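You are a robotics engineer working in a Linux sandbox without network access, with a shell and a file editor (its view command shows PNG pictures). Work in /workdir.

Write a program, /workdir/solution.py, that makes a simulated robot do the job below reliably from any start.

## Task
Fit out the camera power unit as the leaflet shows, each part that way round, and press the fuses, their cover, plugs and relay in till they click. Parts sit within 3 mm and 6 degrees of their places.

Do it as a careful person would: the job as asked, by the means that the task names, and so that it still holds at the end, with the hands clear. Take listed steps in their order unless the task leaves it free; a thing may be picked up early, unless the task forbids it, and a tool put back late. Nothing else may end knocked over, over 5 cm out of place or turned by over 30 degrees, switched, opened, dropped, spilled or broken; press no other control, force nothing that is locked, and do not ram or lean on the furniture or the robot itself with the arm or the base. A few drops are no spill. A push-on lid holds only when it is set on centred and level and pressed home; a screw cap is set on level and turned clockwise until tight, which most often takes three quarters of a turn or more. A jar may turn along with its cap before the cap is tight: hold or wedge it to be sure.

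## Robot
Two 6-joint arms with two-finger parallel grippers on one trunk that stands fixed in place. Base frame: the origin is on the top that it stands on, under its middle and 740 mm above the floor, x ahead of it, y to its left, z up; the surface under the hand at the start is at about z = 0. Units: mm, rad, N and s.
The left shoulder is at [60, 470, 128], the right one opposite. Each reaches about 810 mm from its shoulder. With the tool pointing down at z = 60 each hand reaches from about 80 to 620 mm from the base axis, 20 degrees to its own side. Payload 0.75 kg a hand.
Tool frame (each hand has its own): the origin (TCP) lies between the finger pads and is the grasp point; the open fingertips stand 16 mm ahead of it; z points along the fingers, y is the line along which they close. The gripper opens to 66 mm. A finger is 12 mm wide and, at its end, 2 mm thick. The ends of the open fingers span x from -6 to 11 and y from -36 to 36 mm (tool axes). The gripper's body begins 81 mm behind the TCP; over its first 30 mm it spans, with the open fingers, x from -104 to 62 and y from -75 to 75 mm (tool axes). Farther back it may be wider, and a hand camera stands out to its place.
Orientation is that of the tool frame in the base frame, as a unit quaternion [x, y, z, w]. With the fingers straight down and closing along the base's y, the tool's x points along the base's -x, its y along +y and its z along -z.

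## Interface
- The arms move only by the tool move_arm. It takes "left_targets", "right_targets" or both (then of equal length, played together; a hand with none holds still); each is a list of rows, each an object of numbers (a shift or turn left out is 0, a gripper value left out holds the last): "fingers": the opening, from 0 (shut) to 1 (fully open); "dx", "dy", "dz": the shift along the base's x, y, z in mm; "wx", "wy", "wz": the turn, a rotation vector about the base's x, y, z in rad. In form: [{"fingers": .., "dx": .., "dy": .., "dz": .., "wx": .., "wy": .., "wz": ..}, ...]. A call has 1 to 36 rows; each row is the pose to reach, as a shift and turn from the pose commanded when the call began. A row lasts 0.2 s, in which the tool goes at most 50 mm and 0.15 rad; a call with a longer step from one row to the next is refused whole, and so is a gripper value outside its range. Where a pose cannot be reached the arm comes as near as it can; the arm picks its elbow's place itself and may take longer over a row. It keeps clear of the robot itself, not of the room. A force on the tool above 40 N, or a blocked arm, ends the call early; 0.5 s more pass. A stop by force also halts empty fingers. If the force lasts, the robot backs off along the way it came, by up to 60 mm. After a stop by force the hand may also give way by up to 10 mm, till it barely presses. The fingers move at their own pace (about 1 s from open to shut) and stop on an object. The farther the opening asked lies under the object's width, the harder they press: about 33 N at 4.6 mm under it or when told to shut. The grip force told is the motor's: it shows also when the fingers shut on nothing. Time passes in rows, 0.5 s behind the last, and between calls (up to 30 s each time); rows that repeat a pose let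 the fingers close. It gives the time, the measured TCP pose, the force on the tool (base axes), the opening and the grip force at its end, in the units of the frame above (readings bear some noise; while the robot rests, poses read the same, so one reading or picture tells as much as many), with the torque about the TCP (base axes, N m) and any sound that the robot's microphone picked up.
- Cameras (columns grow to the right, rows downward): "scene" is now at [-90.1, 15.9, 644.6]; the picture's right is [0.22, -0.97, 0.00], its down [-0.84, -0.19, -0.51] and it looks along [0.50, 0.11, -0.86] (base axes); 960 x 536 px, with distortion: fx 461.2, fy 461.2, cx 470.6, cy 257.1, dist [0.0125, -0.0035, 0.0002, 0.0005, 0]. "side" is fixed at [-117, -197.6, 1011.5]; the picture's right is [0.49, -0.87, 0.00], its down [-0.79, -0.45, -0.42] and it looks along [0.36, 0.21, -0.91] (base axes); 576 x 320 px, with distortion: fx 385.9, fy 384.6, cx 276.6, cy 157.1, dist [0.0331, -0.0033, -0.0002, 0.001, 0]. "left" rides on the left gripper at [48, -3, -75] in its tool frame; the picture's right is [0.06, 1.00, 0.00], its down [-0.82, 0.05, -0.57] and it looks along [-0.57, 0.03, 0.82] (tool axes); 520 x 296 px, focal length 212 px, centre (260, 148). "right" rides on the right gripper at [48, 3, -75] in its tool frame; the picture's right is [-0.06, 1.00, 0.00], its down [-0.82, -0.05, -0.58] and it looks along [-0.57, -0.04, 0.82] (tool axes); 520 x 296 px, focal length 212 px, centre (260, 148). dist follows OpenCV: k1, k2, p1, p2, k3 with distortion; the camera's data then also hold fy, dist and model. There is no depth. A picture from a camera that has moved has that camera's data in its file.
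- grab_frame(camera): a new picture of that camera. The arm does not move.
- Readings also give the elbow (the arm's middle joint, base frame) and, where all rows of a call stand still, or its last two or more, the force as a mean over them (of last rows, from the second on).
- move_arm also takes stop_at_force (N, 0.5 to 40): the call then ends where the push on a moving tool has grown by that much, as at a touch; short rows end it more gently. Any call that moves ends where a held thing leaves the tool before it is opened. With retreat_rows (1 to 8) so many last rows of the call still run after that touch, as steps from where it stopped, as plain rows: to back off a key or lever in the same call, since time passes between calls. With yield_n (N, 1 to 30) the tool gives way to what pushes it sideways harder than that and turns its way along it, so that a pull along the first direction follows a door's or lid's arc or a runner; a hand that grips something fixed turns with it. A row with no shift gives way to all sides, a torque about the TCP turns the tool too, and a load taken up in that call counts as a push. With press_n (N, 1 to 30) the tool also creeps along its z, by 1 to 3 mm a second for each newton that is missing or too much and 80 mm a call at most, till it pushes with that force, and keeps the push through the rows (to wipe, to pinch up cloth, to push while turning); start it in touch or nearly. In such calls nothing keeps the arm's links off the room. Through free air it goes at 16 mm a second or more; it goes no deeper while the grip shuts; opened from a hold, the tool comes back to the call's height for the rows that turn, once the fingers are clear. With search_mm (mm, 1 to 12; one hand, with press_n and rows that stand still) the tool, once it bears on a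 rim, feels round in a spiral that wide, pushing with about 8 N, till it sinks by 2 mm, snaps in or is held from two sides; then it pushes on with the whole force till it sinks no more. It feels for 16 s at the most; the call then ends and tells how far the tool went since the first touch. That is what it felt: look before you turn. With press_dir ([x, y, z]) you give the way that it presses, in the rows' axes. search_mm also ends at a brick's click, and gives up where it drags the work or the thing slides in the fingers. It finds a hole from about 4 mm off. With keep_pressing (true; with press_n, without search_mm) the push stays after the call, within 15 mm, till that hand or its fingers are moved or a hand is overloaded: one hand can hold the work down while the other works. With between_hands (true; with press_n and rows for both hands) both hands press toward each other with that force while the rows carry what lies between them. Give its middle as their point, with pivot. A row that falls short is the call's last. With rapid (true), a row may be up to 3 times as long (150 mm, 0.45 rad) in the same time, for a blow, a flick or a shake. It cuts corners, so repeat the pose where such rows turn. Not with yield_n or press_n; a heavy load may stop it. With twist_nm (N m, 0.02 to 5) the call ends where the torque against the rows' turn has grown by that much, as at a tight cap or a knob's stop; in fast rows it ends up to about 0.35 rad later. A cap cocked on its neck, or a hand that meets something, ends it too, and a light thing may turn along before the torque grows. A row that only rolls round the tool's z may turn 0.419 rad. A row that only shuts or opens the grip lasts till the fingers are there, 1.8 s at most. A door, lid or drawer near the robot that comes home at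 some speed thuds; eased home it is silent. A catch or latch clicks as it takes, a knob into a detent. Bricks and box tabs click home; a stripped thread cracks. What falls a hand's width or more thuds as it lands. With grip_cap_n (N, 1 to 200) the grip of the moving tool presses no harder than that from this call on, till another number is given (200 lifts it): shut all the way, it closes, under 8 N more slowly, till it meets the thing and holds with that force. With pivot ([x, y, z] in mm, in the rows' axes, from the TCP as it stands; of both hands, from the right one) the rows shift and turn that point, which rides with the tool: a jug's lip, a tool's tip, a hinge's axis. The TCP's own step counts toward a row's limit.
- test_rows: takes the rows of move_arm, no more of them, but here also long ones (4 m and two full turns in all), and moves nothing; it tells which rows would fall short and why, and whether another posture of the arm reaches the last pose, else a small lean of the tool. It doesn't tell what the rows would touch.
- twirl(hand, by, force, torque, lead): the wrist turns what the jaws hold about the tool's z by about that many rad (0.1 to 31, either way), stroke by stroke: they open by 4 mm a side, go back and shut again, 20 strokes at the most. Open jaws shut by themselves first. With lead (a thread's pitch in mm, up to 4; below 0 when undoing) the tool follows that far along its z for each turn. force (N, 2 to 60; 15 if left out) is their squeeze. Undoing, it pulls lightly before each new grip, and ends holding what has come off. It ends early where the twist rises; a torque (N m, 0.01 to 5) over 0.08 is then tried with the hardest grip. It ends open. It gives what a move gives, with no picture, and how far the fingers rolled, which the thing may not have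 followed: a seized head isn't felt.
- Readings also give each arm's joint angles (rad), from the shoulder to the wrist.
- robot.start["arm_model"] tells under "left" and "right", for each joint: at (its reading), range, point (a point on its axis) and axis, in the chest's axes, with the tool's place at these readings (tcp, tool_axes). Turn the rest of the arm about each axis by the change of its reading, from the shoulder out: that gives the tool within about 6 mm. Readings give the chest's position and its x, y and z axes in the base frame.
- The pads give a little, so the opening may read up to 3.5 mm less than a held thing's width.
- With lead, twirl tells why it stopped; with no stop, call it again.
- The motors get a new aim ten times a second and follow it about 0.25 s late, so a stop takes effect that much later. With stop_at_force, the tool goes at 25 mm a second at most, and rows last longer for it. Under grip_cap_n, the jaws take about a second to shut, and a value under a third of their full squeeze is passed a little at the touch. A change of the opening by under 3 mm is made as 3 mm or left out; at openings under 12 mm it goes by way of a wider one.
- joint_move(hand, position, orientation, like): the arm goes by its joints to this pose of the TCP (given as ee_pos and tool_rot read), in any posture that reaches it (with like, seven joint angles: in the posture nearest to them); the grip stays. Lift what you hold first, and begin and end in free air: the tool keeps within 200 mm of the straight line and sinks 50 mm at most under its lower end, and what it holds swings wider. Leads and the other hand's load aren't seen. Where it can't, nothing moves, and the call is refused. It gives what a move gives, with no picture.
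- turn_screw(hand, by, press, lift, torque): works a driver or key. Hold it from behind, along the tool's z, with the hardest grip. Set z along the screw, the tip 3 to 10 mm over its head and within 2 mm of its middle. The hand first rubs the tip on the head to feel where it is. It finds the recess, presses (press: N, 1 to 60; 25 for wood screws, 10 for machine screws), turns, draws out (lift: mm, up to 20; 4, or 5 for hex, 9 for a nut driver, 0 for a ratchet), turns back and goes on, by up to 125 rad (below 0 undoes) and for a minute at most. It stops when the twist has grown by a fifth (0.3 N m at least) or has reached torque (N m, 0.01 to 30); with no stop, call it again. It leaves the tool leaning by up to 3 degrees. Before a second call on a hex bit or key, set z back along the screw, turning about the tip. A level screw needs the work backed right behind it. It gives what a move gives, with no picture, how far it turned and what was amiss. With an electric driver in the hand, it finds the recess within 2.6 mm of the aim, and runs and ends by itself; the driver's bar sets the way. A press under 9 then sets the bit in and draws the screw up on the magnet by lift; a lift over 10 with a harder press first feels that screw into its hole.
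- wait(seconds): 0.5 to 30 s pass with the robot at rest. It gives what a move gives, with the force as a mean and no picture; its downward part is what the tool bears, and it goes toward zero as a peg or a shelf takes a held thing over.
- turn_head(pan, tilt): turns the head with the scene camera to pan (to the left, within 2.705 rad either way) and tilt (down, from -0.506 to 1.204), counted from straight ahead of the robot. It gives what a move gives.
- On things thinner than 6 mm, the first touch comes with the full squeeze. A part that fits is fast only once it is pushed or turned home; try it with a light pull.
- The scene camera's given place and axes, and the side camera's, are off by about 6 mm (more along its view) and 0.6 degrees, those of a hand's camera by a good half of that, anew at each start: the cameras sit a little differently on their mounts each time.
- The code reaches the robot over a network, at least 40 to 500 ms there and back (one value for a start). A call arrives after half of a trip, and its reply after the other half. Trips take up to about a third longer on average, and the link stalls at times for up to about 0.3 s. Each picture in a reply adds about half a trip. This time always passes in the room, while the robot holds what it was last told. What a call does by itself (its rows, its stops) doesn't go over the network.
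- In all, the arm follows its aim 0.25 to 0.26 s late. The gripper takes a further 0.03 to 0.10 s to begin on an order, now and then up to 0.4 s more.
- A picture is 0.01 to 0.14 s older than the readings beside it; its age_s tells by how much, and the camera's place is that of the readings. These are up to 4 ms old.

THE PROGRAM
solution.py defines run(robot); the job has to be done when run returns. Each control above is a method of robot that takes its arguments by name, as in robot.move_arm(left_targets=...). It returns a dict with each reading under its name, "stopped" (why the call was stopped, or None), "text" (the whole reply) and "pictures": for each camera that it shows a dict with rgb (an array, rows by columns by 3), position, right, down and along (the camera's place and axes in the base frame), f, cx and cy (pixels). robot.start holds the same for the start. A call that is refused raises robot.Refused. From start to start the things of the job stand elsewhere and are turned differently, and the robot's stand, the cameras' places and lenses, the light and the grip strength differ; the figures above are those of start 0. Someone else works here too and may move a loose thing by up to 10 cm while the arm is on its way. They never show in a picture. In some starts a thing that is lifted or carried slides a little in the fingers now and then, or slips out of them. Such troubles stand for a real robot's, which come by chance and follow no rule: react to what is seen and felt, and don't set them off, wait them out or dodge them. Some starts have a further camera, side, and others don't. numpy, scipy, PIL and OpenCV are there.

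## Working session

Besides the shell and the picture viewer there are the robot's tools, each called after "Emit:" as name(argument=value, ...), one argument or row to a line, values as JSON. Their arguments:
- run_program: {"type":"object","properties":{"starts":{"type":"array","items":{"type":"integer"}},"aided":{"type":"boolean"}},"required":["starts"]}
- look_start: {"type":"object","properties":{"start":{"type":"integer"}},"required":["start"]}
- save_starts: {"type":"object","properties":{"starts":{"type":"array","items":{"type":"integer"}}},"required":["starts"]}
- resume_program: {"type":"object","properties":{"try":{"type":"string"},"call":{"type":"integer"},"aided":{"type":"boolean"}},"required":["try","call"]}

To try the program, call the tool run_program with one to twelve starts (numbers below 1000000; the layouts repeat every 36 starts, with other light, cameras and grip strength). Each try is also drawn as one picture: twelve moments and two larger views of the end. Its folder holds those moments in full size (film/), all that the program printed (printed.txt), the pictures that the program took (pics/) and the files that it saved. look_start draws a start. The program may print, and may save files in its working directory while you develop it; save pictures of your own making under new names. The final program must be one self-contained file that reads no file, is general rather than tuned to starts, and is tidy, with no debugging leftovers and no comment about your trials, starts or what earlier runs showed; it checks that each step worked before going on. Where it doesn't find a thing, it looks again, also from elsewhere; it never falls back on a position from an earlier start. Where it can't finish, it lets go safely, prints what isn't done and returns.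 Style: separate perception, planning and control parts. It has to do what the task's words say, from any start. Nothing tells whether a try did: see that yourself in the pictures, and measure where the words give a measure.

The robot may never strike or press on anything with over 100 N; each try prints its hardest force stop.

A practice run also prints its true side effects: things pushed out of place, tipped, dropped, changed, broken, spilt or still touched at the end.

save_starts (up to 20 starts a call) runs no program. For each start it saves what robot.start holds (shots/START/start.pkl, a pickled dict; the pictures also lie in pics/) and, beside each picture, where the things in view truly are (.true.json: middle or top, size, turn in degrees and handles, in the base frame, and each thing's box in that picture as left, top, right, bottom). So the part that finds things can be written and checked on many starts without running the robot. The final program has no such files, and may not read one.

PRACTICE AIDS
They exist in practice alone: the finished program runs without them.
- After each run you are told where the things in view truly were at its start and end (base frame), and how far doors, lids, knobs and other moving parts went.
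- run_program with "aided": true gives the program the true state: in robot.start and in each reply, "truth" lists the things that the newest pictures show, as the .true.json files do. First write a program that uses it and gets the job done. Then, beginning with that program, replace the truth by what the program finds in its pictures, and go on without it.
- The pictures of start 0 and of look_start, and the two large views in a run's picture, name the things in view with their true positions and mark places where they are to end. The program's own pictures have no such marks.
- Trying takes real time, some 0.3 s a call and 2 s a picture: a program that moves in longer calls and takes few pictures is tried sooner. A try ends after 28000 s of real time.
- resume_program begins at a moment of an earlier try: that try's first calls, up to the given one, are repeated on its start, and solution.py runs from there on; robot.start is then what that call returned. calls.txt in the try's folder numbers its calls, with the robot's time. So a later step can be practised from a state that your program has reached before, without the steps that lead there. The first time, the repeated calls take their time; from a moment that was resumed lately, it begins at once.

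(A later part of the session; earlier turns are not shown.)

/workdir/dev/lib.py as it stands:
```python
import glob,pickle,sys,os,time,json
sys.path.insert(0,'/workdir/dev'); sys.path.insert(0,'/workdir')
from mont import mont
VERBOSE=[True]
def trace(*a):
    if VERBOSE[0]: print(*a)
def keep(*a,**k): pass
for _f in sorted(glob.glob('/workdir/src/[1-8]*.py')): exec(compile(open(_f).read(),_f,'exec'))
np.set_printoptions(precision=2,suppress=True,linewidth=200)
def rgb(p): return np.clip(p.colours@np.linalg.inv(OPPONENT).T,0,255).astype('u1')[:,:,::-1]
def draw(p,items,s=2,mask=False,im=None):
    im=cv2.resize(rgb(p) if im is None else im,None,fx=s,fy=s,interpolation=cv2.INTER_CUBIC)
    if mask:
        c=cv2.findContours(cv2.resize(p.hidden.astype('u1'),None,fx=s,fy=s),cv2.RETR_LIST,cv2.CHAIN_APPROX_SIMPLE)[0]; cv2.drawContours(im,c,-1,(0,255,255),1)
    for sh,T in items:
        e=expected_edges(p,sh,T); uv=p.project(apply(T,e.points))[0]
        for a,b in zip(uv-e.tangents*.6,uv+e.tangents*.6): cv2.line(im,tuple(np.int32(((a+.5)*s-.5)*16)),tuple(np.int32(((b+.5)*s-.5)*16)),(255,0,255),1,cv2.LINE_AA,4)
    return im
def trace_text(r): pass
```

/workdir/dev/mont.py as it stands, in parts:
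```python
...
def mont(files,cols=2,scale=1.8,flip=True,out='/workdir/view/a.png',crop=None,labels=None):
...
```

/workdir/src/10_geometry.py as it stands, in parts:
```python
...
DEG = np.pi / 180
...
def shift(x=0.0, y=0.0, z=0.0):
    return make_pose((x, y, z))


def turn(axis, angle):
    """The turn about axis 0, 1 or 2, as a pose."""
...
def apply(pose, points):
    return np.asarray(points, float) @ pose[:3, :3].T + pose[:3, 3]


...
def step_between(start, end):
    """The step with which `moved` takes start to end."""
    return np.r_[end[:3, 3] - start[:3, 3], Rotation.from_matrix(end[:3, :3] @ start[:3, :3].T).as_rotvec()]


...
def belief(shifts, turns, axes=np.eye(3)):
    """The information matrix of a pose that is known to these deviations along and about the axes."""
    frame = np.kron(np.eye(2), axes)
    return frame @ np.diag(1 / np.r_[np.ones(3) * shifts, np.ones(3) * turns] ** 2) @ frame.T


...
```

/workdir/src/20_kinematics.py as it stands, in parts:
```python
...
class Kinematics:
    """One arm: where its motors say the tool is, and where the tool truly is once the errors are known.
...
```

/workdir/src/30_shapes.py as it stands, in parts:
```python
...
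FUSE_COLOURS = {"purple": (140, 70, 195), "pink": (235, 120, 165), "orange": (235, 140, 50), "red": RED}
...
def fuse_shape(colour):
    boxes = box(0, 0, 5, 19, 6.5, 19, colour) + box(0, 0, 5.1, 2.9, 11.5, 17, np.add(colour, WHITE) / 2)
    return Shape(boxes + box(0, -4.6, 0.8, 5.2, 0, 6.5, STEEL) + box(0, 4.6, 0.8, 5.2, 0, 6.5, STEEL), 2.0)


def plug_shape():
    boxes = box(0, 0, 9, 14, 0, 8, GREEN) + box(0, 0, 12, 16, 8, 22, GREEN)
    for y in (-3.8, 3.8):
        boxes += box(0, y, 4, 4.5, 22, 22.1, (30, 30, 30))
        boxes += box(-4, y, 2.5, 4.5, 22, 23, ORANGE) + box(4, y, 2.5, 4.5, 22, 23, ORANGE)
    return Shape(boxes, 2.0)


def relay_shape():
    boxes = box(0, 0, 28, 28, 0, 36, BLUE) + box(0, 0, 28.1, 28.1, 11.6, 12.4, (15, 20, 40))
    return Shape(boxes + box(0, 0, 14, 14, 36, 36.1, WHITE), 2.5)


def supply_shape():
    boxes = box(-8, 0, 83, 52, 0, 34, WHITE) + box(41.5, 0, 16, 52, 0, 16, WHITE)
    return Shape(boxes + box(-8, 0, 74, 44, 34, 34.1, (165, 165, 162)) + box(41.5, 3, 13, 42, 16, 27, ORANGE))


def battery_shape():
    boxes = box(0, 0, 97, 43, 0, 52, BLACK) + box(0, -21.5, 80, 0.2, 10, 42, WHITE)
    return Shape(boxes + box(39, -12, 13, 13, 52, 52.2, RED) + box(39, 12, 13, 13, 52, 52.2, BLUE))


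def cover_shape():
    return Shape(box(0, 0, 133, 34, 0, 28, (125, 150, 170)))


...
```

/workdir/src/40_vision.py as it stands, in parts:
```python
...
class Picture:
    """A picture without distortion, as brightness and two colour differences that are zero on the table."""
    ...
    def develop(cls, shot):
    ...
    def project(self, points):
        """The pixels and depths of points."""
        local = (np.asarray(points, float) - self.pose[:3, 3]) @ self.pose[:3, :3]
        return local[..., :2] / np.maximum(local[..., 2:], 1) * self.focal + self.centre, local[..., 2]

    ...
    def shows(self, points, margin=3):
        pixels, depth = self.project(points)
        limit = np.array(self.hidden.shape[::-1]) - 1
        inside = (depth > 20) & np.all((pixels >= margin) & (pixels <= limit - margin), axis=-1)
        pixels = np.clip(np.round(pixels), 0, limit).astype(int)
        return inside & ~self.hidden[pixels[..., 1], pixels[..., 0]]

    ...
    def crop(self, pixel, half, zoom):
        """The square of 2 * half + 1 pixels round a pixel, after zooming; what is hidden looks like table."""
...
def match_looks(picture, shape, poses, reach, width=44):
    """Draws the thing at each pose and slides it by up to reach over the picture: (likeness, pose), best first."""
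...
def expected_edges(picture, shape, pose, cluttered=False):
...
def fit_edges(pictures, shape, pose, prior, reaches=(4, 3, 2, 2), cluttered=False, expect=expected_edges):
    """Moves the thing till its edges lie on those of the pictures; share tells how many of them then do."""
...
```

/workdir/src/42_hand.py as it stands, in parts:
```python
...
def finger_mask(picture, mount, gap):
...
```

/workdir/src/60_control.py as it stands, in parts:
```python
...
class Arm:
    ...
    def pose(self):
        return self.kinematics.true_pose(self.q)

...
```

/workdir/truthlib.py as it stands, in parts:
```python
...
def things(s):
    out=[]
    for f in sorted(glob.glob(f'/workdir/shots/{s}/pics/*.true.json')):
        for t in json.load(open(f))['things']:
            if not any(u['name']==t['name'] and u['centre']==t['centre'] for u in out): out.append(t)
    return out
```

```bash
cd /workdir && ls runs/005_start10 runs/006_start0 runs/008_start0 view; cat dev/mont.py; cat dev/e7.py | head -60; cat truthlib.py; python3 -c "
from truthlib import *
for t in things(0): print(t)"
```

```text
runs/005_start10:
calls.txt
chL00.pkl
chL00.png
chL01.pkl
chL01.png
chL02.pkl
chL02.png
chL03.pkl
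chL03.png
chL04.pkl
chL04.png
chL05.pkl
chL05.png
chL06.pkl
chL06.png
chL07.pkl
chL07.png
chL08.pkl
chL08.png
chL09.pkl
chL09.png
chL10.pkl
chL10.png
chL11.pkl
chL11.png
chL12.pkl
chL12.png
chL13.pkl
chL13.png
chL14.pkl
chL14.png
chL15.pkl
chL15.png
chL16.pkl
chL16.png
chL17.pkl
chL17.png
chL18.pkl
chL18.png
chL19.pkl
chL19.png
chL20.pkl
chL20.png
chL21.pkl
chL21.png
chL22.pkl
chL22.png
chL23.pkl
chL23.png
chL24.pkl
chL24.png
chL25.pkl
chL25.png
chL26.pkl
chL26.png
chL27.pkl
chL27.png
chL28.pkl
chL28.png
chL29.pkl
chL29.png
chL30.pkl
chL30.png
chL31.pkl
chL31.png
chL32.pkl
chL32.png
chL33.pkl
chL33.png
chL34.pkl
chL34.png
chL35.pkl
chL35.png
chL36.pkl
chL36.png
chL37.pkl
chL37.png
chL38.pkl
chL38.png
chL39.pkl
chL39.png
chL40.pkl
chL40.png
chL41.pkl
chL41.png
chL42.pkl
chL42.png
chL43.pkl
chL43.png
chL44.pkl
chL44.png
chL45.pkl
chL45.png
chL46.pkl
chL46.png
chL47.pkl
chL47.png
chL48.pkl
chL48.png
chL49.pkl
chL49.png
film
film.png
leaf00_0.pkl
leaf00_0.png
leaf00_1.pkl
leaf00_1.png
leaf00_2.pkl
leaf00_2.png
leaf01_0.pkl
leaf01_0.png
leaf01_1.pkl
leaf01_1.png
leaf01_2.pkl
leaf01_2.png
leaf02_0.pkl
leaf02_0.png
leaf02_1.pkl
leaf02_1.png
leaf02_2.pkl
leaf02_2.png
leaf10_0.pkl
leaf10_0.png
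leaf10_1.pkl
leaf10_1.png
leaf10_2.pkl
leaf10_2.png
leaf11_0.pkl
leaf11_0.png
leaf11_1.pkl
leaf11_1.png
leaf11_2.pkl
leaf11_2.png
leaf12_0.pkl
leaf12_0.png
leaf12_1.pkl
leaf12_1.png
leaf12_2.pkl
leaf12_2.png
leaf20_0.pkl
leaf20_0.png
leaf20_1.pkl
leaf20_1.png
leaf20_2.pkl
leaf20_2.png
leaf21_0.pkl
leaf21_0.png
leaf21_1.pkl
leaf21_1.png
leaf21_2.pkl
leaf21_2.png
leaf22_0.pkl
leaf22_0.png
leaf22_1.pkl
leaf22_1.png
leaf22_2.pkl
leaf22_2.png
log.pkl
pics
printed.txt
solution.py
st00.pkl
st00.png
st01.pkl
st01.png
st02.pkl
st02.png
st03.pkl
st03.png
st04.pkl
st04.png
st05.pkl
st05.png
st06.pkl
st06.png
st07.pkl
st07.png
st08.pkl
st08.png
st09.pkl
st09.png
st10.pkl
st10.png
st11.pkl
st11.png
st12.pkl
st12.png
st13.pkl
st13.png
st14.pkl
st14.png
st15.pkl
st15.png
st16.pkl
st16.png
st17.pkl
st17.png
st18.pkl
st18.png
st19.pkl
st19.png
st20.pkl
st20.png
st21.pkl
st21.png
st22.pkl
st22.png
st23.pkl
st23.png
st24.pkl
st24.png
st25.pkl
st25.png
st26.pkl
st26.png
st27.pkl
st27.png
st28.pkl
st28.png
st29.pkl
st29.png
st30.pkl
st30.png
st31.pkl
st31.png
st32.pkl
st32.png
st33.pkl
st33.png
st34.pkl
st34.png
st35.pkl
st35.png
st36.pkl
st36.png
st37.pkl
st37.png
st38.pkl
st38.png
st39.pkl
st39.png
st40.pkl
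st40.png
st41.pkl
st41.png
st42.pkl
st42.png
st43.pkl
st43.png
st44.pkl
st44.png
st45.pkl
st45.png
st46.pkl
st46.png
st47.pkl
st47.png
st48.pkl
st48.png
st49.pkl
st49.png
st50.pkl
st50.png
st51.pkl
st51.png
st52.pkl
st52.png
st53.pkl
st53.png
st54.pkl
st54.png
st55.pkl
st55.png
st56.pkl
st56.png
st57.pkl
st57.png
st58.pkl
st58.png
st59.pkl
st59.png
st60.pkl
st60.png
st61.pkl
st61.png
st62.pkl
st62.png
st63.pkl
st63.png
st64.pkl
st64.png
st65.pkl
st65.png
st66.pkl
st66.png
st67.pkl
st67.png
st68.pkl
st68.png
st69.pkl
st69.png
st70.pkl
st70.png
st71.pkl
st71.png
st72.pkl
st72.png
st73.pkl
st73.png
st74.pkl
st74.png
st75.pkl
st75.png
st76.pkl
st76.png
st77.pkl
st77.png
st78.pkl
st78.png
st79.pkl
st79.png
st80.pkl
st80.png
st81.pkl
st81.png
st82.pkl
st82.png
st83.pkl
st83.png

runs/006_start0:
backup_battery0_0.pkl
backup_battery0_0.png
backup_battery0_1.pkl
backup_battery0_1.png
backup_battery0_2.pkl
backup_battery0_2.png
backup_battery0_3.pkl
backup_battery0_3.png
backup_battery0_4.pkl
backup_battery0_4.png
backup_battery0_5.pkl
backup_battery0_5.png
backup_battery0_6.pkl
backup_battery0_6.png
blue_relay1_0.pkl
blue_relay1_0.png
blue_relay1_1.pkl
blue_relay1_1.png
blue_relay1_2.pkl
blue_relay1_2.png
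blue_relay1_3.pkl
blue_relay1_3.png
blue_relay1_4.pkl
blue_relay1_4.png
blue_relay1_5.pkl
blue_relay1_5.png
blue_relay1_6.pkl
blue_relay1_6.png
calls.txt
film
film.png
fuse_cover0_0.pkl
fuse_cover0_0.png
fuse_cover0_1.pkl
fuse_cover0_1.png
fuse_cover0_2.pkl
fuse_cover0_2.png
fuse_cover0_3.pkl
fuse_cover0_3.png
fuse_stand0_0.pkl
fuse_stand0_0.png
fuse_stand0_1.pkl
fuse_stand0_1.png
fuse_stand0_2.pkl
fuse_stand0_2.png
fuse_stand0_3.pkl
fuse_stand0_3.png
orange_fuse1_0.pkl
orange_fuse1_0.png
orange_fuse1_1.pkl
orange_fuse1_1.png
orange_fuse1_2.pkl
orange_fuse1_2.png
orange_fuse1_3.pkl
orange_fuse1_3.png
output_plug1_0.pkl
output_plug1_0.png
output_plug1_1.pkl
output_plug1_1.png
output_plug1_2.pkl
output_plug1_2.png
output_plug1_3.pkl
output_plug1_3.png
output_plug2_0.pkl
output_plug2_0.png
output_plug2_1.pkl
output_plug2_1.png
output_plug2_2.pkl
output_plug2_2.png
output_plug2_3.pkl
output_plug2_3.png
pics
pink_fuse1_0.pkl
pink_fuse1_0.png
pink_fuse1_1.pkl
pink_fuse1_1.png
pink_fuse1_2.pkl
pink_fuse1_2.png
pink_fuse1_3.pkl
pink_fuse1_3.png
printed.txt
purple_fuse1_0.pkl
purple_fuse1_0.png
purple_fuse1_1.pkl
purple_fuse1_1.png
purple_fuse1_2.pkl
purple_fuse1_2.png
purple_fuse1_3.pkl
purple_fuse1_3.png
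red_fuse1_0.pkl
red_fuse1_0.png
red_fuse1_1.pkl
red_fuse1_1.png
red_fuse1_2.pkl
red_fuse1_2.png
red_fuse1_3.pkl
red_fuse1_3.png
solution.py
supply_module0_0.pkl
supply_module0_0.png
supply_module0_1.pkl
supply_module0_1.png
supply_module0_2.pkl
supply_module0_2.png
supply_module0_3.pkl
supply_module0_3.png
supply_module0_4.pkl
supply_module0_4.png
supply_module0_5.pkl
supply_module0_5.png
supply_module0_6.pkl
supply_module0_6.png

runs/008_start0:
calls.txt
film
film.png
pics
printed.txt
scene.pkl
solution.py
trace.txt

view:
a.png
b.png
m0.png
m12.png
m18.png
m24.png
m30.png
m6.png
scatter.png
import cv2,numpy as np,sys
def mont(files,cols=2,scale=1.8,flip=True,out='/workdir/view/a.png',crop=None,labels=None):
    ims=[]
    for i,f in enumerate(files):
        im=cv2.imread(f) if isinstance(f,str) else f
        if flip and im.shape[1]==520: im=im[::-1,::-1]
        if crop: im=im[crop[1]:crop[3],crop[0]:crop[2]]
        im=cv2.resize(im,None,fx=scale,fy=scale,interpolation=cv2.INTER_CUBIC)
        t=labels[i] if labels else (f.split('/')[-1][:-4] if isinstance(f,str) else '')
        cv2.putText(im,t,(5,16),0,.5,(0,255,255),1,cv2.LINE_AA); ims.append(im)
    H=max(i.shape[0] for i in ims); W=max(i.shape[1] for i in ims)
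    ims=[np.pad(i,((0,H-i.shape[0]),(0,W-i.shape[1]),(0,0))) for i in ims]
    while len(ims)%cols: ims.append(np.zeros_like(ims[0]))
    cv2.imwrite(out,np.vstack([np.hstack(ims[i:i+cols]) for i in range(0,len(ims),cols)]))
if __name__=='__main__':
    import argparse
    a=argparse.ArgumentParser(); a.add_argument('f',nargs='+'); a.add_argument('-c',type=int,default=2); a.add_argument('-s',type=float,default=1.8); a.add_argument('-n',action='store_true'); a.add_argument('-o',default='/workdir/view/a.png'); a.add_argument('-r',type=int,nargs=4)
    a=a.parse_args(); mont(a.f,a.c,a.s,not a.n,a.o,a.r)

def run(robot):
    L=Arm(robot,'left'); rng=np.random.default_rng(0); k=L.kinematics; log=[]
    L.move(shift(300,300,200)@DOWN,40)
    base=shift(297,150,80)@turn(2,np.pi/2)@turn(1,40*DEG)@DOWN
    def jm(T): L.note(robot.joint_move(hand='left',position=T[:3,3].tolist(),orientation=Rotation.from_matrix(T[:3,:3]).as_quat().tolist())); L.aim=T
    jm(base); q0=k.read_joints(base); trace('jm',(L.q-q0)*1e3)
    def rec(kind):
        J=np.array(L.reply['left_joint angles'])[[0,1,3,4,5,6]]; log.append((kind,(J-k.read_joints(L.aim))*1e3,(L.q-k.read_joints(L.aim))*1e3,L.reply['clock']))
    def rows(kind,R):
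        L.note(robot.move_arm(left_targets=[dict(zip(('dx','dy','dz','wx','wy','wz'),map(float,r))) for r in R])); L.aim=moved(L.aim,np.array(R[-1],float)); rec(kind)
    for i in range(14): rows('zalt',[[0,0,1.5*(-1)**i,0,0,0]])
    for i in range(14): rows('zup',[[0,0,1.5,0,0,0]])
    for i in range(14): rows('xrun',[[1.,0,0,0,0,0]])
    for i in range(14): rows('wz',[[0,0,0,0,0,.005]])
    for i in range(14): rows('wx',[[0,0,0,.005,0,0]])
    q=k.read_joints(L.aim)
    for i in range(14): q=q+np.array([1,2,1.5,1,1,1])*-1e-3; L.send([q]); rec('ramp')
    for i in range(14): L.send([q+np.array([1,2,1.5,1,1,1])*-1e-3*(i%2)]); rec('rampalt')
    for i in range(14): L.send([q+np.array([1,2,1.5,1,1,1])*-2e-2*(i%2)]*3); rec('bigalt')
    for i in range(14): rows('zbig',[[0,0,15*(-1)**i,0,0,0]]*3)
    pickle.dump(log,open('log.pkl','wb'))
import json,glob
def things(s):
    out=[]
    for f in sorted(glob.glob(f'/workdir/shots/{s}/pics/*.true.json')):
        for t in json.load(open(f))['things']:
            if not any(u['name']==t['name'] and u['centre']==t['centre'] for u in out): out.append(t)
    return out
{'name': 'supply module', 'centre': [58.0, 185.0, 17.0], 'size': [99.0, 52.0, 34.0], 'yaw': -68.0, 'tilt': 0, 'foot_top_z': [0.0, 34.0]}
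{'name': 'backup battery', 'centre': [425.0, 315.0, 26.0], 'size': [97.0, 43.0, 52.0], 'yaw': 66.0, 'tilt': 0, 'foot_top_z': [0.0, 52.0], 'box': [311, 101, 352, 144]}
{'name': 'purple fuse', 'centre': [262.0, -303.0, 3.0], 'size': [5.0, 19.0, 19.0], 'yaw': 141.0, 'tilt': 90, 'foot_top_z': [0.0, 5.0]}
{'name': 'pink fuse', 'centre': [158.0, -50.0, 3.0], 'size': [5.0, 19.0, 19.0], 'yaw': -170.0, 'tilt': 90, 'foot_top_z': [0.0, 5.0]}
{'name': 'orange fuse', 'centre': [231.0, -50.0, 3.0], 'size': [5.0, 19.0, 19.0], 'yaw': -62.0, 'tilt': 90, 'foot_top_z': [0.0, 5.0]}
{'name': 'red fuse', 'centre': [393.0, -111.0, 3.0], 'size': [5.0, 19.0, 19.0], 'yaw': -25.0, 'tilt': 90, 'foot_top_z': [0.0, 5.0], 'box': [92, 81, 106, 95]}
{'name': 'output plug', 'centre': [449.0, 132.0, 6.0], 'size': [16.0, 12.0, 23.0], 'yaw': 156.0, 'tilt': 90, 'foot_top_z': [0.0, 12.0], 'box': [232, 122, 247, 135]}
{'name': 'output plug', 'centre': [346.0, -159.0, 6.0], 'size': [16.0, 12.0, 23.0], 'yaw': -103.0, 'tilt': 90, 'foot_top_z': [0.0, 12.0], 'box': [46, 48, 65, 66]}
{'name': 'output plug', 'centre': [451.0, 37.0, 6.0], 'size': [16.0, 12.0, 23.0], 'yaw': -66.0, 'tilt': 90, 'foot_top_z': [0.0, 12.0]}
{'name': 'output plug', 'centre': [437.0, -194.0, 6.0], 'size': [16.0, 12.0, 23.0], 'yaw': -71.0, 'tilt': 90, 'foot_top_z': [0.0, 12.0], 'box': [49, 102, 69, 117]}
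{'name': 'blue relay', 'centre': [167.0, 27.0, 14.0], 'size': [28.0, 28.0, 36.0], 'yaw': 30.0, 'tilt': 90, 'foot_top_z': [0.0, 28.0]}
{'name': 'fuse cover', 'centre': [216.0, 313.0, 14.0], 'size': [133.0, 34.0, 28.0], 'yaw': -138.0, 'tilt': 0, 'foot_top_z': [0.0, 28.0], 'box': [374, 0, 422, 34]}
{'name': 'fuse stand', 'centre': [278.0, -145.0, 8.0], 'size': [160.0, 110.0, 15.0], 'yaw': -90.0, 'tilt': 0, 'foot_top_z': [0.0, 15.0], 'box': [0, 0, 116, 53]}
{'name': 'power unit chassis', 'centre': [313.0, 100.0, 11.0], 'size': [250.0, 200.0, 23.0], 'yaw': -90.0, 'tilt': 0, 'foot_top_z': [0.0, 23.0], 'box': [123, 0, 311, 116]}
{'name': 'leaflet', 'centre': [594.0, 185.0, 133.0], 'size': [420.0, 193.0, 265.0], 'yaw': -85.0, 'tilt': 0, 'foot_top_z': [0.0, 265.0], 'box': [129, 151, 390, 296]}
{'name': 'sensor board', 'centre': [296.0, -376.0, 23.0], 'size': [46.0, 46.0, 14.0], 'yaw': -90.0, 'tilt': 0, 'foot_top_z': [16.0, 30.0]}
```

View /workdir/start0/pics/000_scene.png

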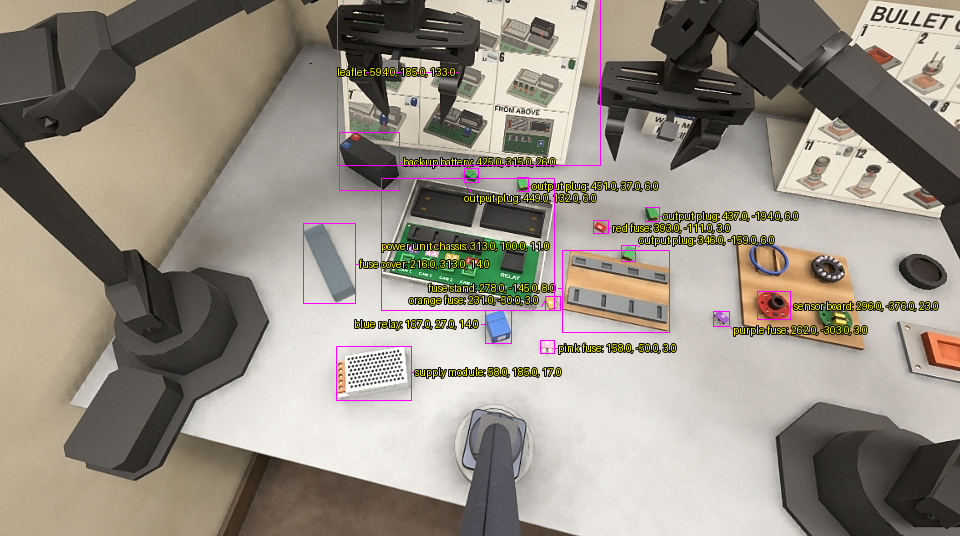

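```bash
cd /workdir && python3 - <<'E'
import sys; sys.path.insert(0,'dev')
from lib import *
import pickle
ims=[];lab=[]
for s in (0,3):
  for n in ('output_plug1','output_plug2','blue_relay1','orange_fuse1'):
    fs=sorted(glob.glob(f'runs/006_start{s}/{n}_*.png'))[:4]
    for f in fs:
        im=cv2.imread(f); ims.append(im); lab.append(f.split('/')[-1][:-4])
print(len(ims))
mont(ims[:16],4,0.9,True,labels=lab[:16])
d=pickle.load(open('runs/006_start0/output_plug1_0.pkl','rb')); print(d.keys(), [k for k in d['read']][:30]); print(d['pic'].keys())
E
cat dev/ex3.py | head -70
```

```text
32
dict_keys(['stopped', 'text', 'taken', 'truth', 'pic', 'read']) ['stopped', 'text', 'clock', 'left_ee_pos', 'left_tool_rot', 'left_wrist_force', 'left_ft_torque', 'left_finger_gap', 'left_finger_force', 'left_joint angles', 'left_elbow', 'left hand out of reach, approached as far as the arm can', 'right_ee_pos', 'right_tool_rot', 'right_wrist_force', 'right_ft_torque', 'right_finger_gap', 'right_finger_force', 'right_joint angles', 'right_elbow', "left joints allow a turn about the tool's z of", 'chest position', 'chest axes', 'head pan, tilt', 'hardest press of base, trunk or arm so far', 'stops so far', 'truth']
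dict_keys(['position', 'right', 'down', 'along', 'f', 'cx', 'cy', 'age_s', 'rgb'])
def run(robot):
    e=Ex(robot); log=[]
    T=robot.start['truth']
    if isinstance(T,dict): T=T.get('things',T)
    print(type(T),str(T)[:300])
    for h in PARK: travel(e,h,*PARK[h])
    rng=np.random.default_rng(1)
    todo={'left':[],'right':[]}; cnt={}
    for t in T:
        n=t['name']
        if not any(k in n for k in('fuse','plug','relay','supply','battery')): continue
        c=np.array(t['centre'],float); big=max(t['size'])>50
        cand=[]
        for h in PARK:
          for yaw in range(-180,180,15):
            for tilt in (-25,-10,5,25):
                R=rz(yaw*D)@ry(tilt*D)@DOWN
                for dist in ((170,190) if big else (125,140)):
                    p=view(h,c,R,dist,(260,110)); H=hull_pts(p,R)
                    if low(p,R)>(62 if big else 28) and H[:,0].max()<530 and np.hypot(H[:,0],H[:,1]).min()>110 and H[:,1].max()<560 and low(p,R)>(62 if (H[:8,1].max()>230) else 0) and ok(h,p,R,.15):
                        v=R@cam_mount(h)[1][:,2]; cand.append((h,p,R,v)); break
        if not cand: continue
        sel=[cand[0]]
        for k in range(3 if 'fuse' in n or 'plug' in n else 6):
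            sel.append(max(cand,key=lambda a:min(np.linalg.norm(a[3]-b[3]) for b in sel)))
        if 'relay' in n or 'plug' in n or 'fuse' in n and not big:
          cnt[n]=cnt.get(n,0)+1
          if cnt[n]>2: continue
        nm=n.replace(' ','_')+str(cnt.get(n,0))
        for k,(h,p,R,v) in enumerate(sorted(sel,key=lambda a:ik(a[0],a[1],a[2])[5])): todo[h].append((f'{nm}_{k}',p,R))
    for h in PARK:
        for nm,p,R in todo[h]:
            far=np.linalg.norm(p-e.cmd[h][0])>110
            travel(e,h,p,R,zmin=90 if far else None); e.snap(h,nm)
        travel(e,h,*PARK[h],zmin=90)
```

View /workdir/view/a.png

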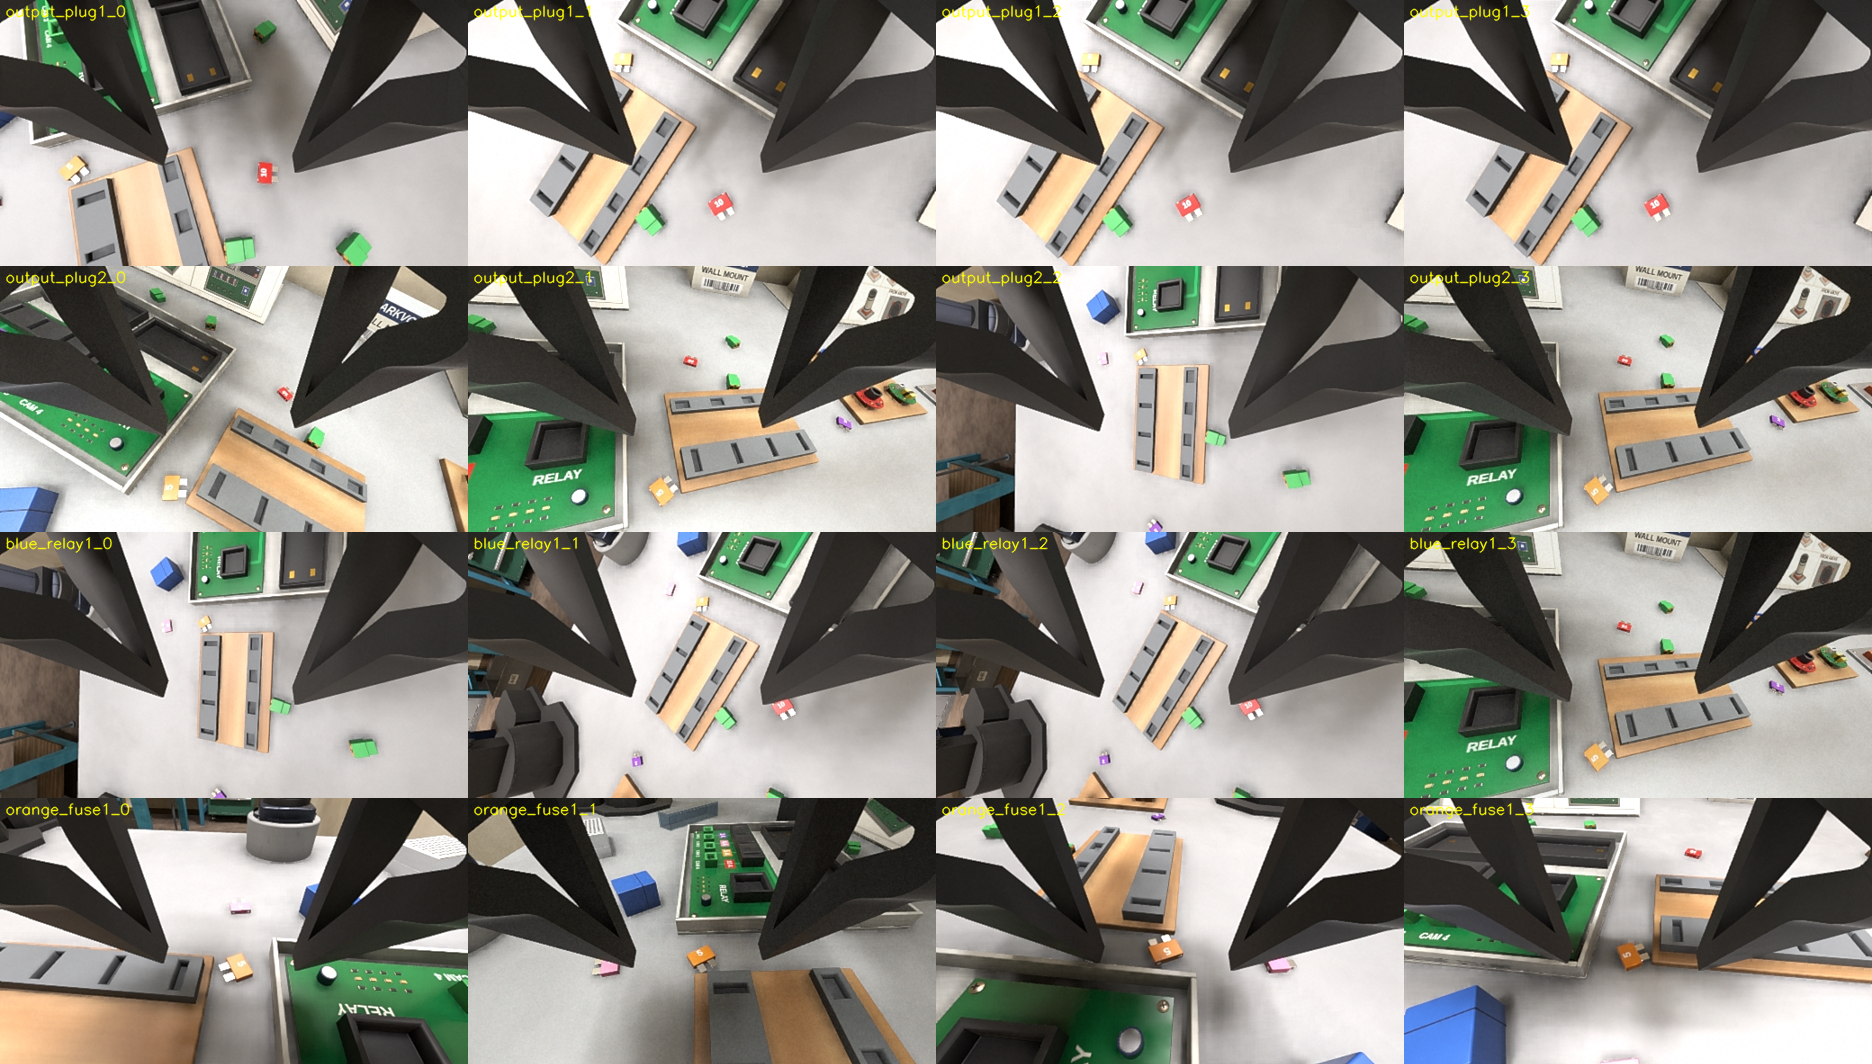

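```bash
cd /workdir && python3 - <<'E'
import sys; sys.path.insert(0,'dev')
from lib import *
fs=[f'runs/005_start10/leaf{a}_1.png' for a in ('12','20','21','22')]
mont(fs,2,1.7,True)
E
```

```text
(no output)
```

View /workdir/view/a.png

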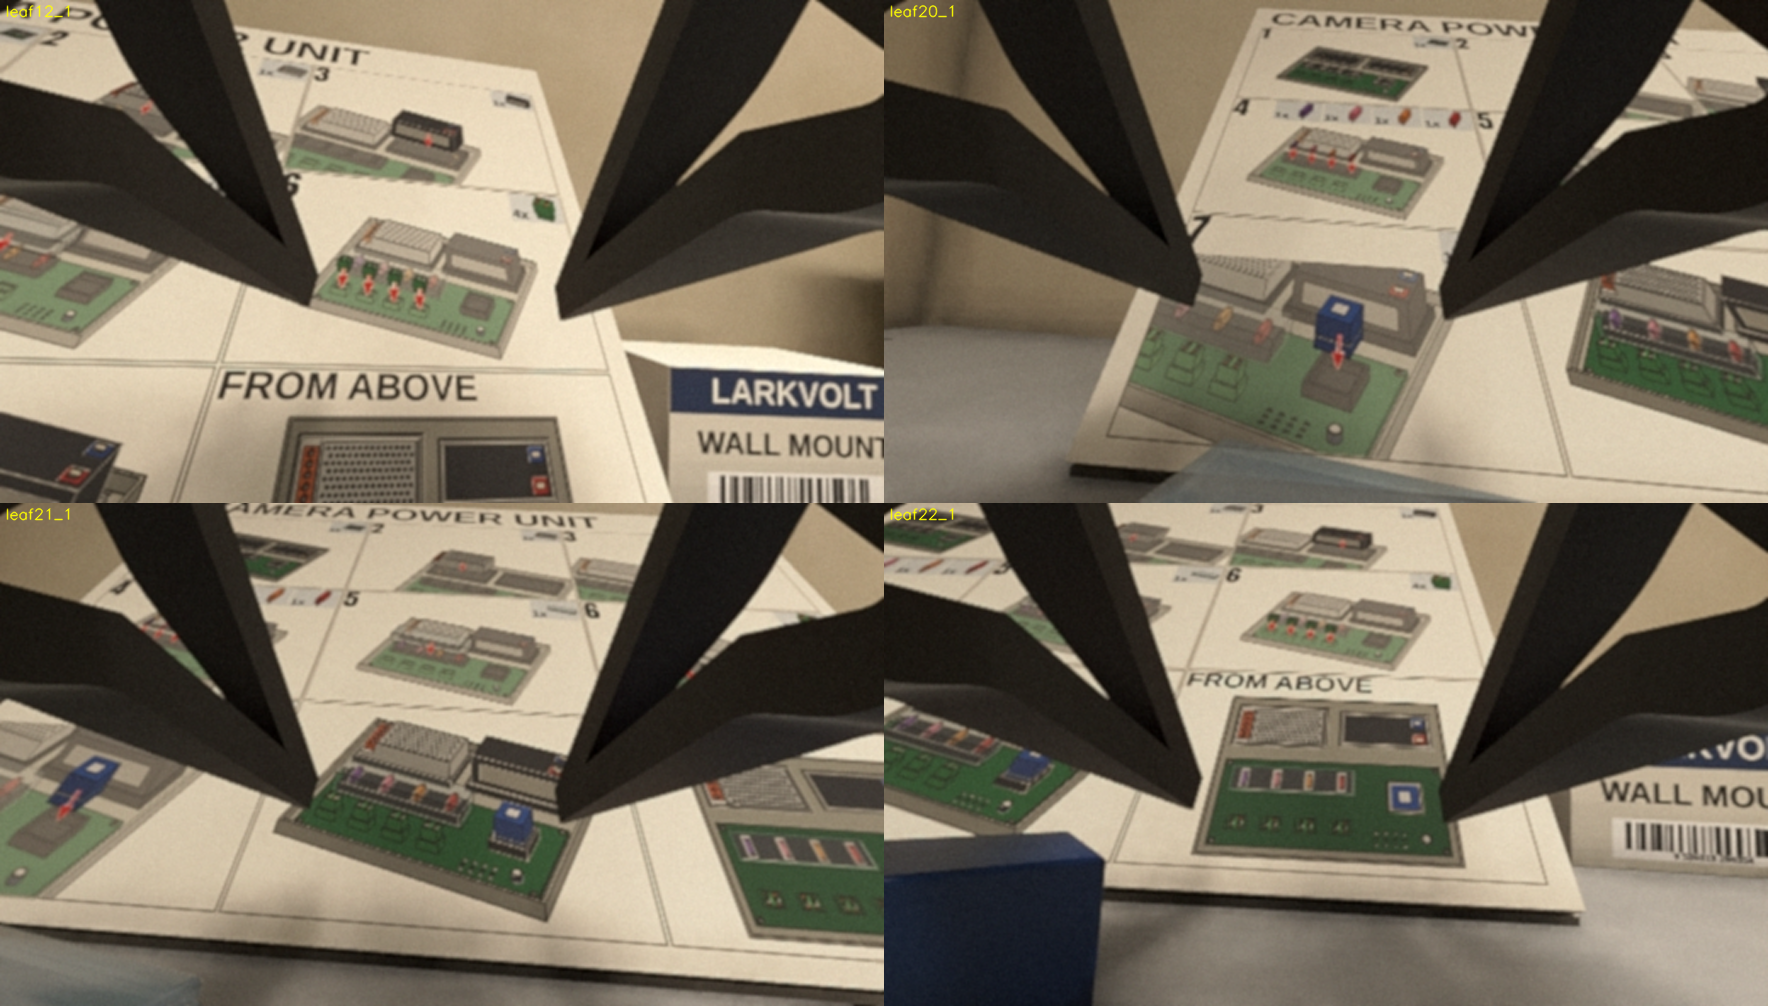

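```bash
cd /workdir && cat > dev/crops.py <<'E'
from lib import *
import re
SH={'supply module':supply_shape(),'backup battery':battery_shape(),'fuse cover':cover_shape(),'output plug':plug_shape(),'blue relay':relay_shape()}
for c in FUSE_COLOURS: SH[c+' fuse']=fuse_shape(FUSE_COLOURS[c])
from truthlib import things
def rest(sh,lying):
    R=turn(1,np.pi/2) if lying else np.eye(4)
    P=R@shift(*-sh.centre); return shift(0,0,-apply(P,sh.corners)[:,2].min())@P
out=[]
for f in sorted(glob.glob('runs/006_start*/*.pkl')):
    d=pickle.load(open(f,'rb'))
    if not isinstance(d,dict) or 'pic' not in d: continue
    s=int(re.search(r'start(\d+)',f).group(1)); p=Picture.develop(d['pic'])
    side=min(('left','right'),key=lambda h:np.linalg.norm(np.array(d['read'][h+'_ee_pos'])-p.pose[:3,3]))
    p.hidden=finger_mask(p,Kinematics(side).read_mount,66)
    for t in things(s):
        if t['name'] not in SH or t['tilt'] not in (0,90): continue
        sh=SH[t['name']]; c=np.array(t['centre']); dist=np.linalg.norm(c-p.pose[:3,3])
        if dist>(230 if max(t['size'])>50 else 165) or not p.shows(c[None],25)[0]: continue
        poses=[shift(c[0],c[1],t['foot_top_z'][0])@turn(2,y*DEG)@rest(sh,t['tilt']==90) for y in range(0,360,10)]
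        t0=time.time(); m=match_looks(p,sh,poses,28); dt=time.time()-t0
        sc,T=m[0]
        if p.shows(apply(T,sh.corners)).mean()<.85: continue
        out.append(dict(f=f,name=t['name'],score=sc,T=T,dist=dist,p=p,yaw=t['yaw'],second=max(s2 for s2,T2 in m if np.linalg.norm(step_between(T,T2)[3:])>.8)))
print(len(out),dt)
for n in SH: print(n,[(round(o['score'],2),round(o['second'],2)) for o in out if o['name']==n][:14])
pickle.dump([{**o,'p':(o['p'].colours.astype('f2'),o['p'].focal,o['p'].centre,o['p'].pose,o['p'].hidden)} for o in out],open('dev/crops.pkl','wb'))
E
python3 dev/crops.py
cat > dev/crops2.py <<'E'
from lib import *
SH={'supply module':supply_shape(),'backup battery':battery_shape(),'fuse cover':cover_shape(),'output plug':plug_shape(),'blue relay':relay_shape()}
for c in FUSE_COLOURS: SH[c+' fuse']=fuse_shape(FUSE_COLOURS[c])
O=pickle.load(open('dev/crops.pkl','rb'))
key=sys.argv[1]; n=int(sys.argv[2]); ims=[]; lab=[]
for o in sorted([o for o in O if key in o['name']],key=lambda o:o['dist'])[:n]:
    c=o['p']; p=Picture(c[0].astype('f4'),*c[1:]); sh=SH[o['name']]
    fit=fit_edges([p],sh,o['T'],belief(8,.1),(3,3,2,2)); T=fit.pose
    px,depth=p.project(apply(T,sh.centre)); z=200/(np.linalg.norm(sh.size)*p.focal/depth); h=p.hidden; p.hidden=h&False
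    v=p.crop(px,110,z); a=rgb(v).copy()
    if len(sys.argv)>3:
        e=expected_edges(p,sh,T)
        for u in v.project(apply(T,e.points))[0]: cv2.circle(a,tuple(np.int32(u*16)),12,(255,0,255),-1,cv2.LINE_AA,4)
    ims.append(a); lab.append('%.2f %.2f %d'%(o['score'],fit.share,o['dist']))
mont(ims,6,1,False,labels=lab)
E
python3 dev/crops2.py plug 18
```

```text
197 0.2522315979003906
supply module [(0.68, 0.6), (0.78, 0.54), (0.77, 0.5), (0.66, 0.28), (0.77, 0.52), (0.75, 0.44), (0.44, 0.33), (0.64, 0.35), (0.51, 0.5), (0.47, 0.22), (0.66, 0.49), (0.73, 0.57), (0.65, 0.54), (0.54, 0.28)]
backup battery [(0.71, 0.59), (0.67, 0.56), (0.83, 0.62), (0.63, 0.46), (0.77, 0.59), (0.81, 0.67), (0.67, 0.58), (0.75, 0.66), (0.83, 0.67), (0.62, 0.54), (0.66, 0.47), (0.8, 0.65), (0.79, 0.59), (0.76, 0.54)]
fuse cover [(0.71, 0.71), (0.65, 0.65)]
output plug [(0.75, 0.64), (0.77, 0.71), (0.79, 0.69), (0.87, 0.78), (0.87, 0.7), (0.76, 0.69), (0.86, 0.74), (0.81, 0.74), (0.85, 0.74), (0.81, 0.68), (0.61, 0.58), (0.88, 0.76), (0.86, 0.75), (0.82, 0.73)]
blue relay [(0.64, 0.61), (0.66, 0.61), (0.84, 0.83), (0.67, 0.65), (0.59, 0.58), (0.36, 0.35), (0.86, 0.82), (0.75, 0.73), (0.85, 0.81), (0.91, 0.89), (0.73, 0.72), (0.89, 0.88), (0.9, 0.89), (0.88, 0.87)]
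purple fuse [(0.84, 0.79), (0.87, 0.84), (0.78, 0.71), (0.59, 0.56), (0.74, 0.64), (0.83, 0.8), (0.78, 0.77), (0.82, 0.77), (0.34, 0.33), (0.76, 0.73), (0.73, 0.6), (0.51, 0.51), (0.42, 0.4), (0.82, 0.8)]
pink fuse [(0.84, 0.74), (0.55, 0.54), (0.49, 0.46), (0.76, 0.75), (0.73, 0.7), (0.75, 0.72), (0.77, 0.76), (0.39, 0.36), (0.78, 0.78), (0.52, 0.42), (0.81, 0.69), (0.69, 0.68), (0.78, 0.77), (0.85, 0.72)]
orange fuse [(0.75, 0.73), (0.87, 0.84), (0.74, 0.72), (0.86, 0.85), (0.78, 0.71), (0.62, 0.62), (0.7, 0.64), (0.86, 0.82), (0.82, 0.81), (0.85, 0.84), (0.6, 0.58), (0.46, 0.41), (0.65, 0.62), (0.83, 0.83)]
red fuse [(0.85, 0.81), (0.79, 0.77), (0.85, 0.84), (0.84, 0.82), (0.86, 0.79), (0.8, 0.79), (0.69, 0.68), (0.84, 0.83), (0.82, 0.82), (0.83, 0.82), (0.83, 0.8), (0.84, 0.76), (0.85, 0.84), (0.77, 0.75)]
```

View /workdir/view/a.png

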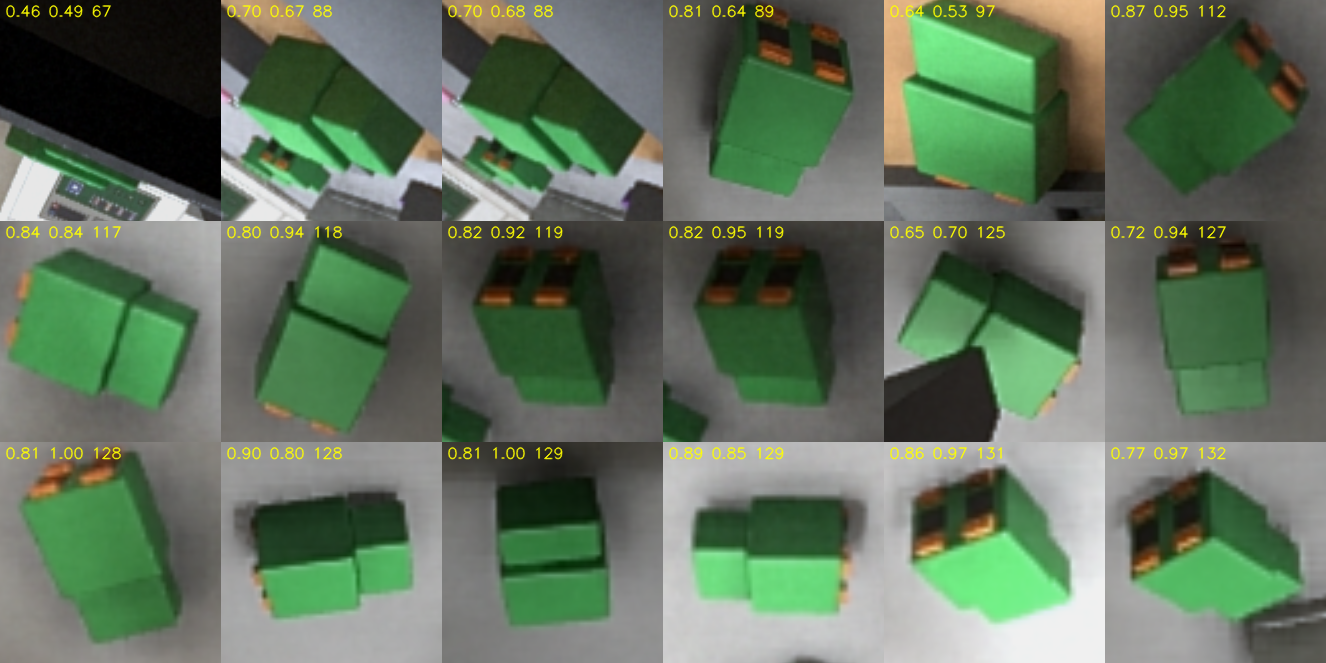

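```bash
cd /workdir && python3 dev/crops2.py "e fuse" 12 && cp view/a.png view/b1.png && python3 dev/crops2.py "relay" 6 && cp view/a.png view/b2.png && python3 dev/crops2.py "supply" 6 && cp view/a.png view/b3.png && python3 dev/crops2.py "battery" 6 && cp view/a.png view/b4.png && python3 -c "
import cv2,numpy as np
cv2.imwrite('view/a.png',np.vstack([cv2.imread(f'view/b{i}.png') for i in (1,2,3,4)]))"
```

```text
(no output)
```

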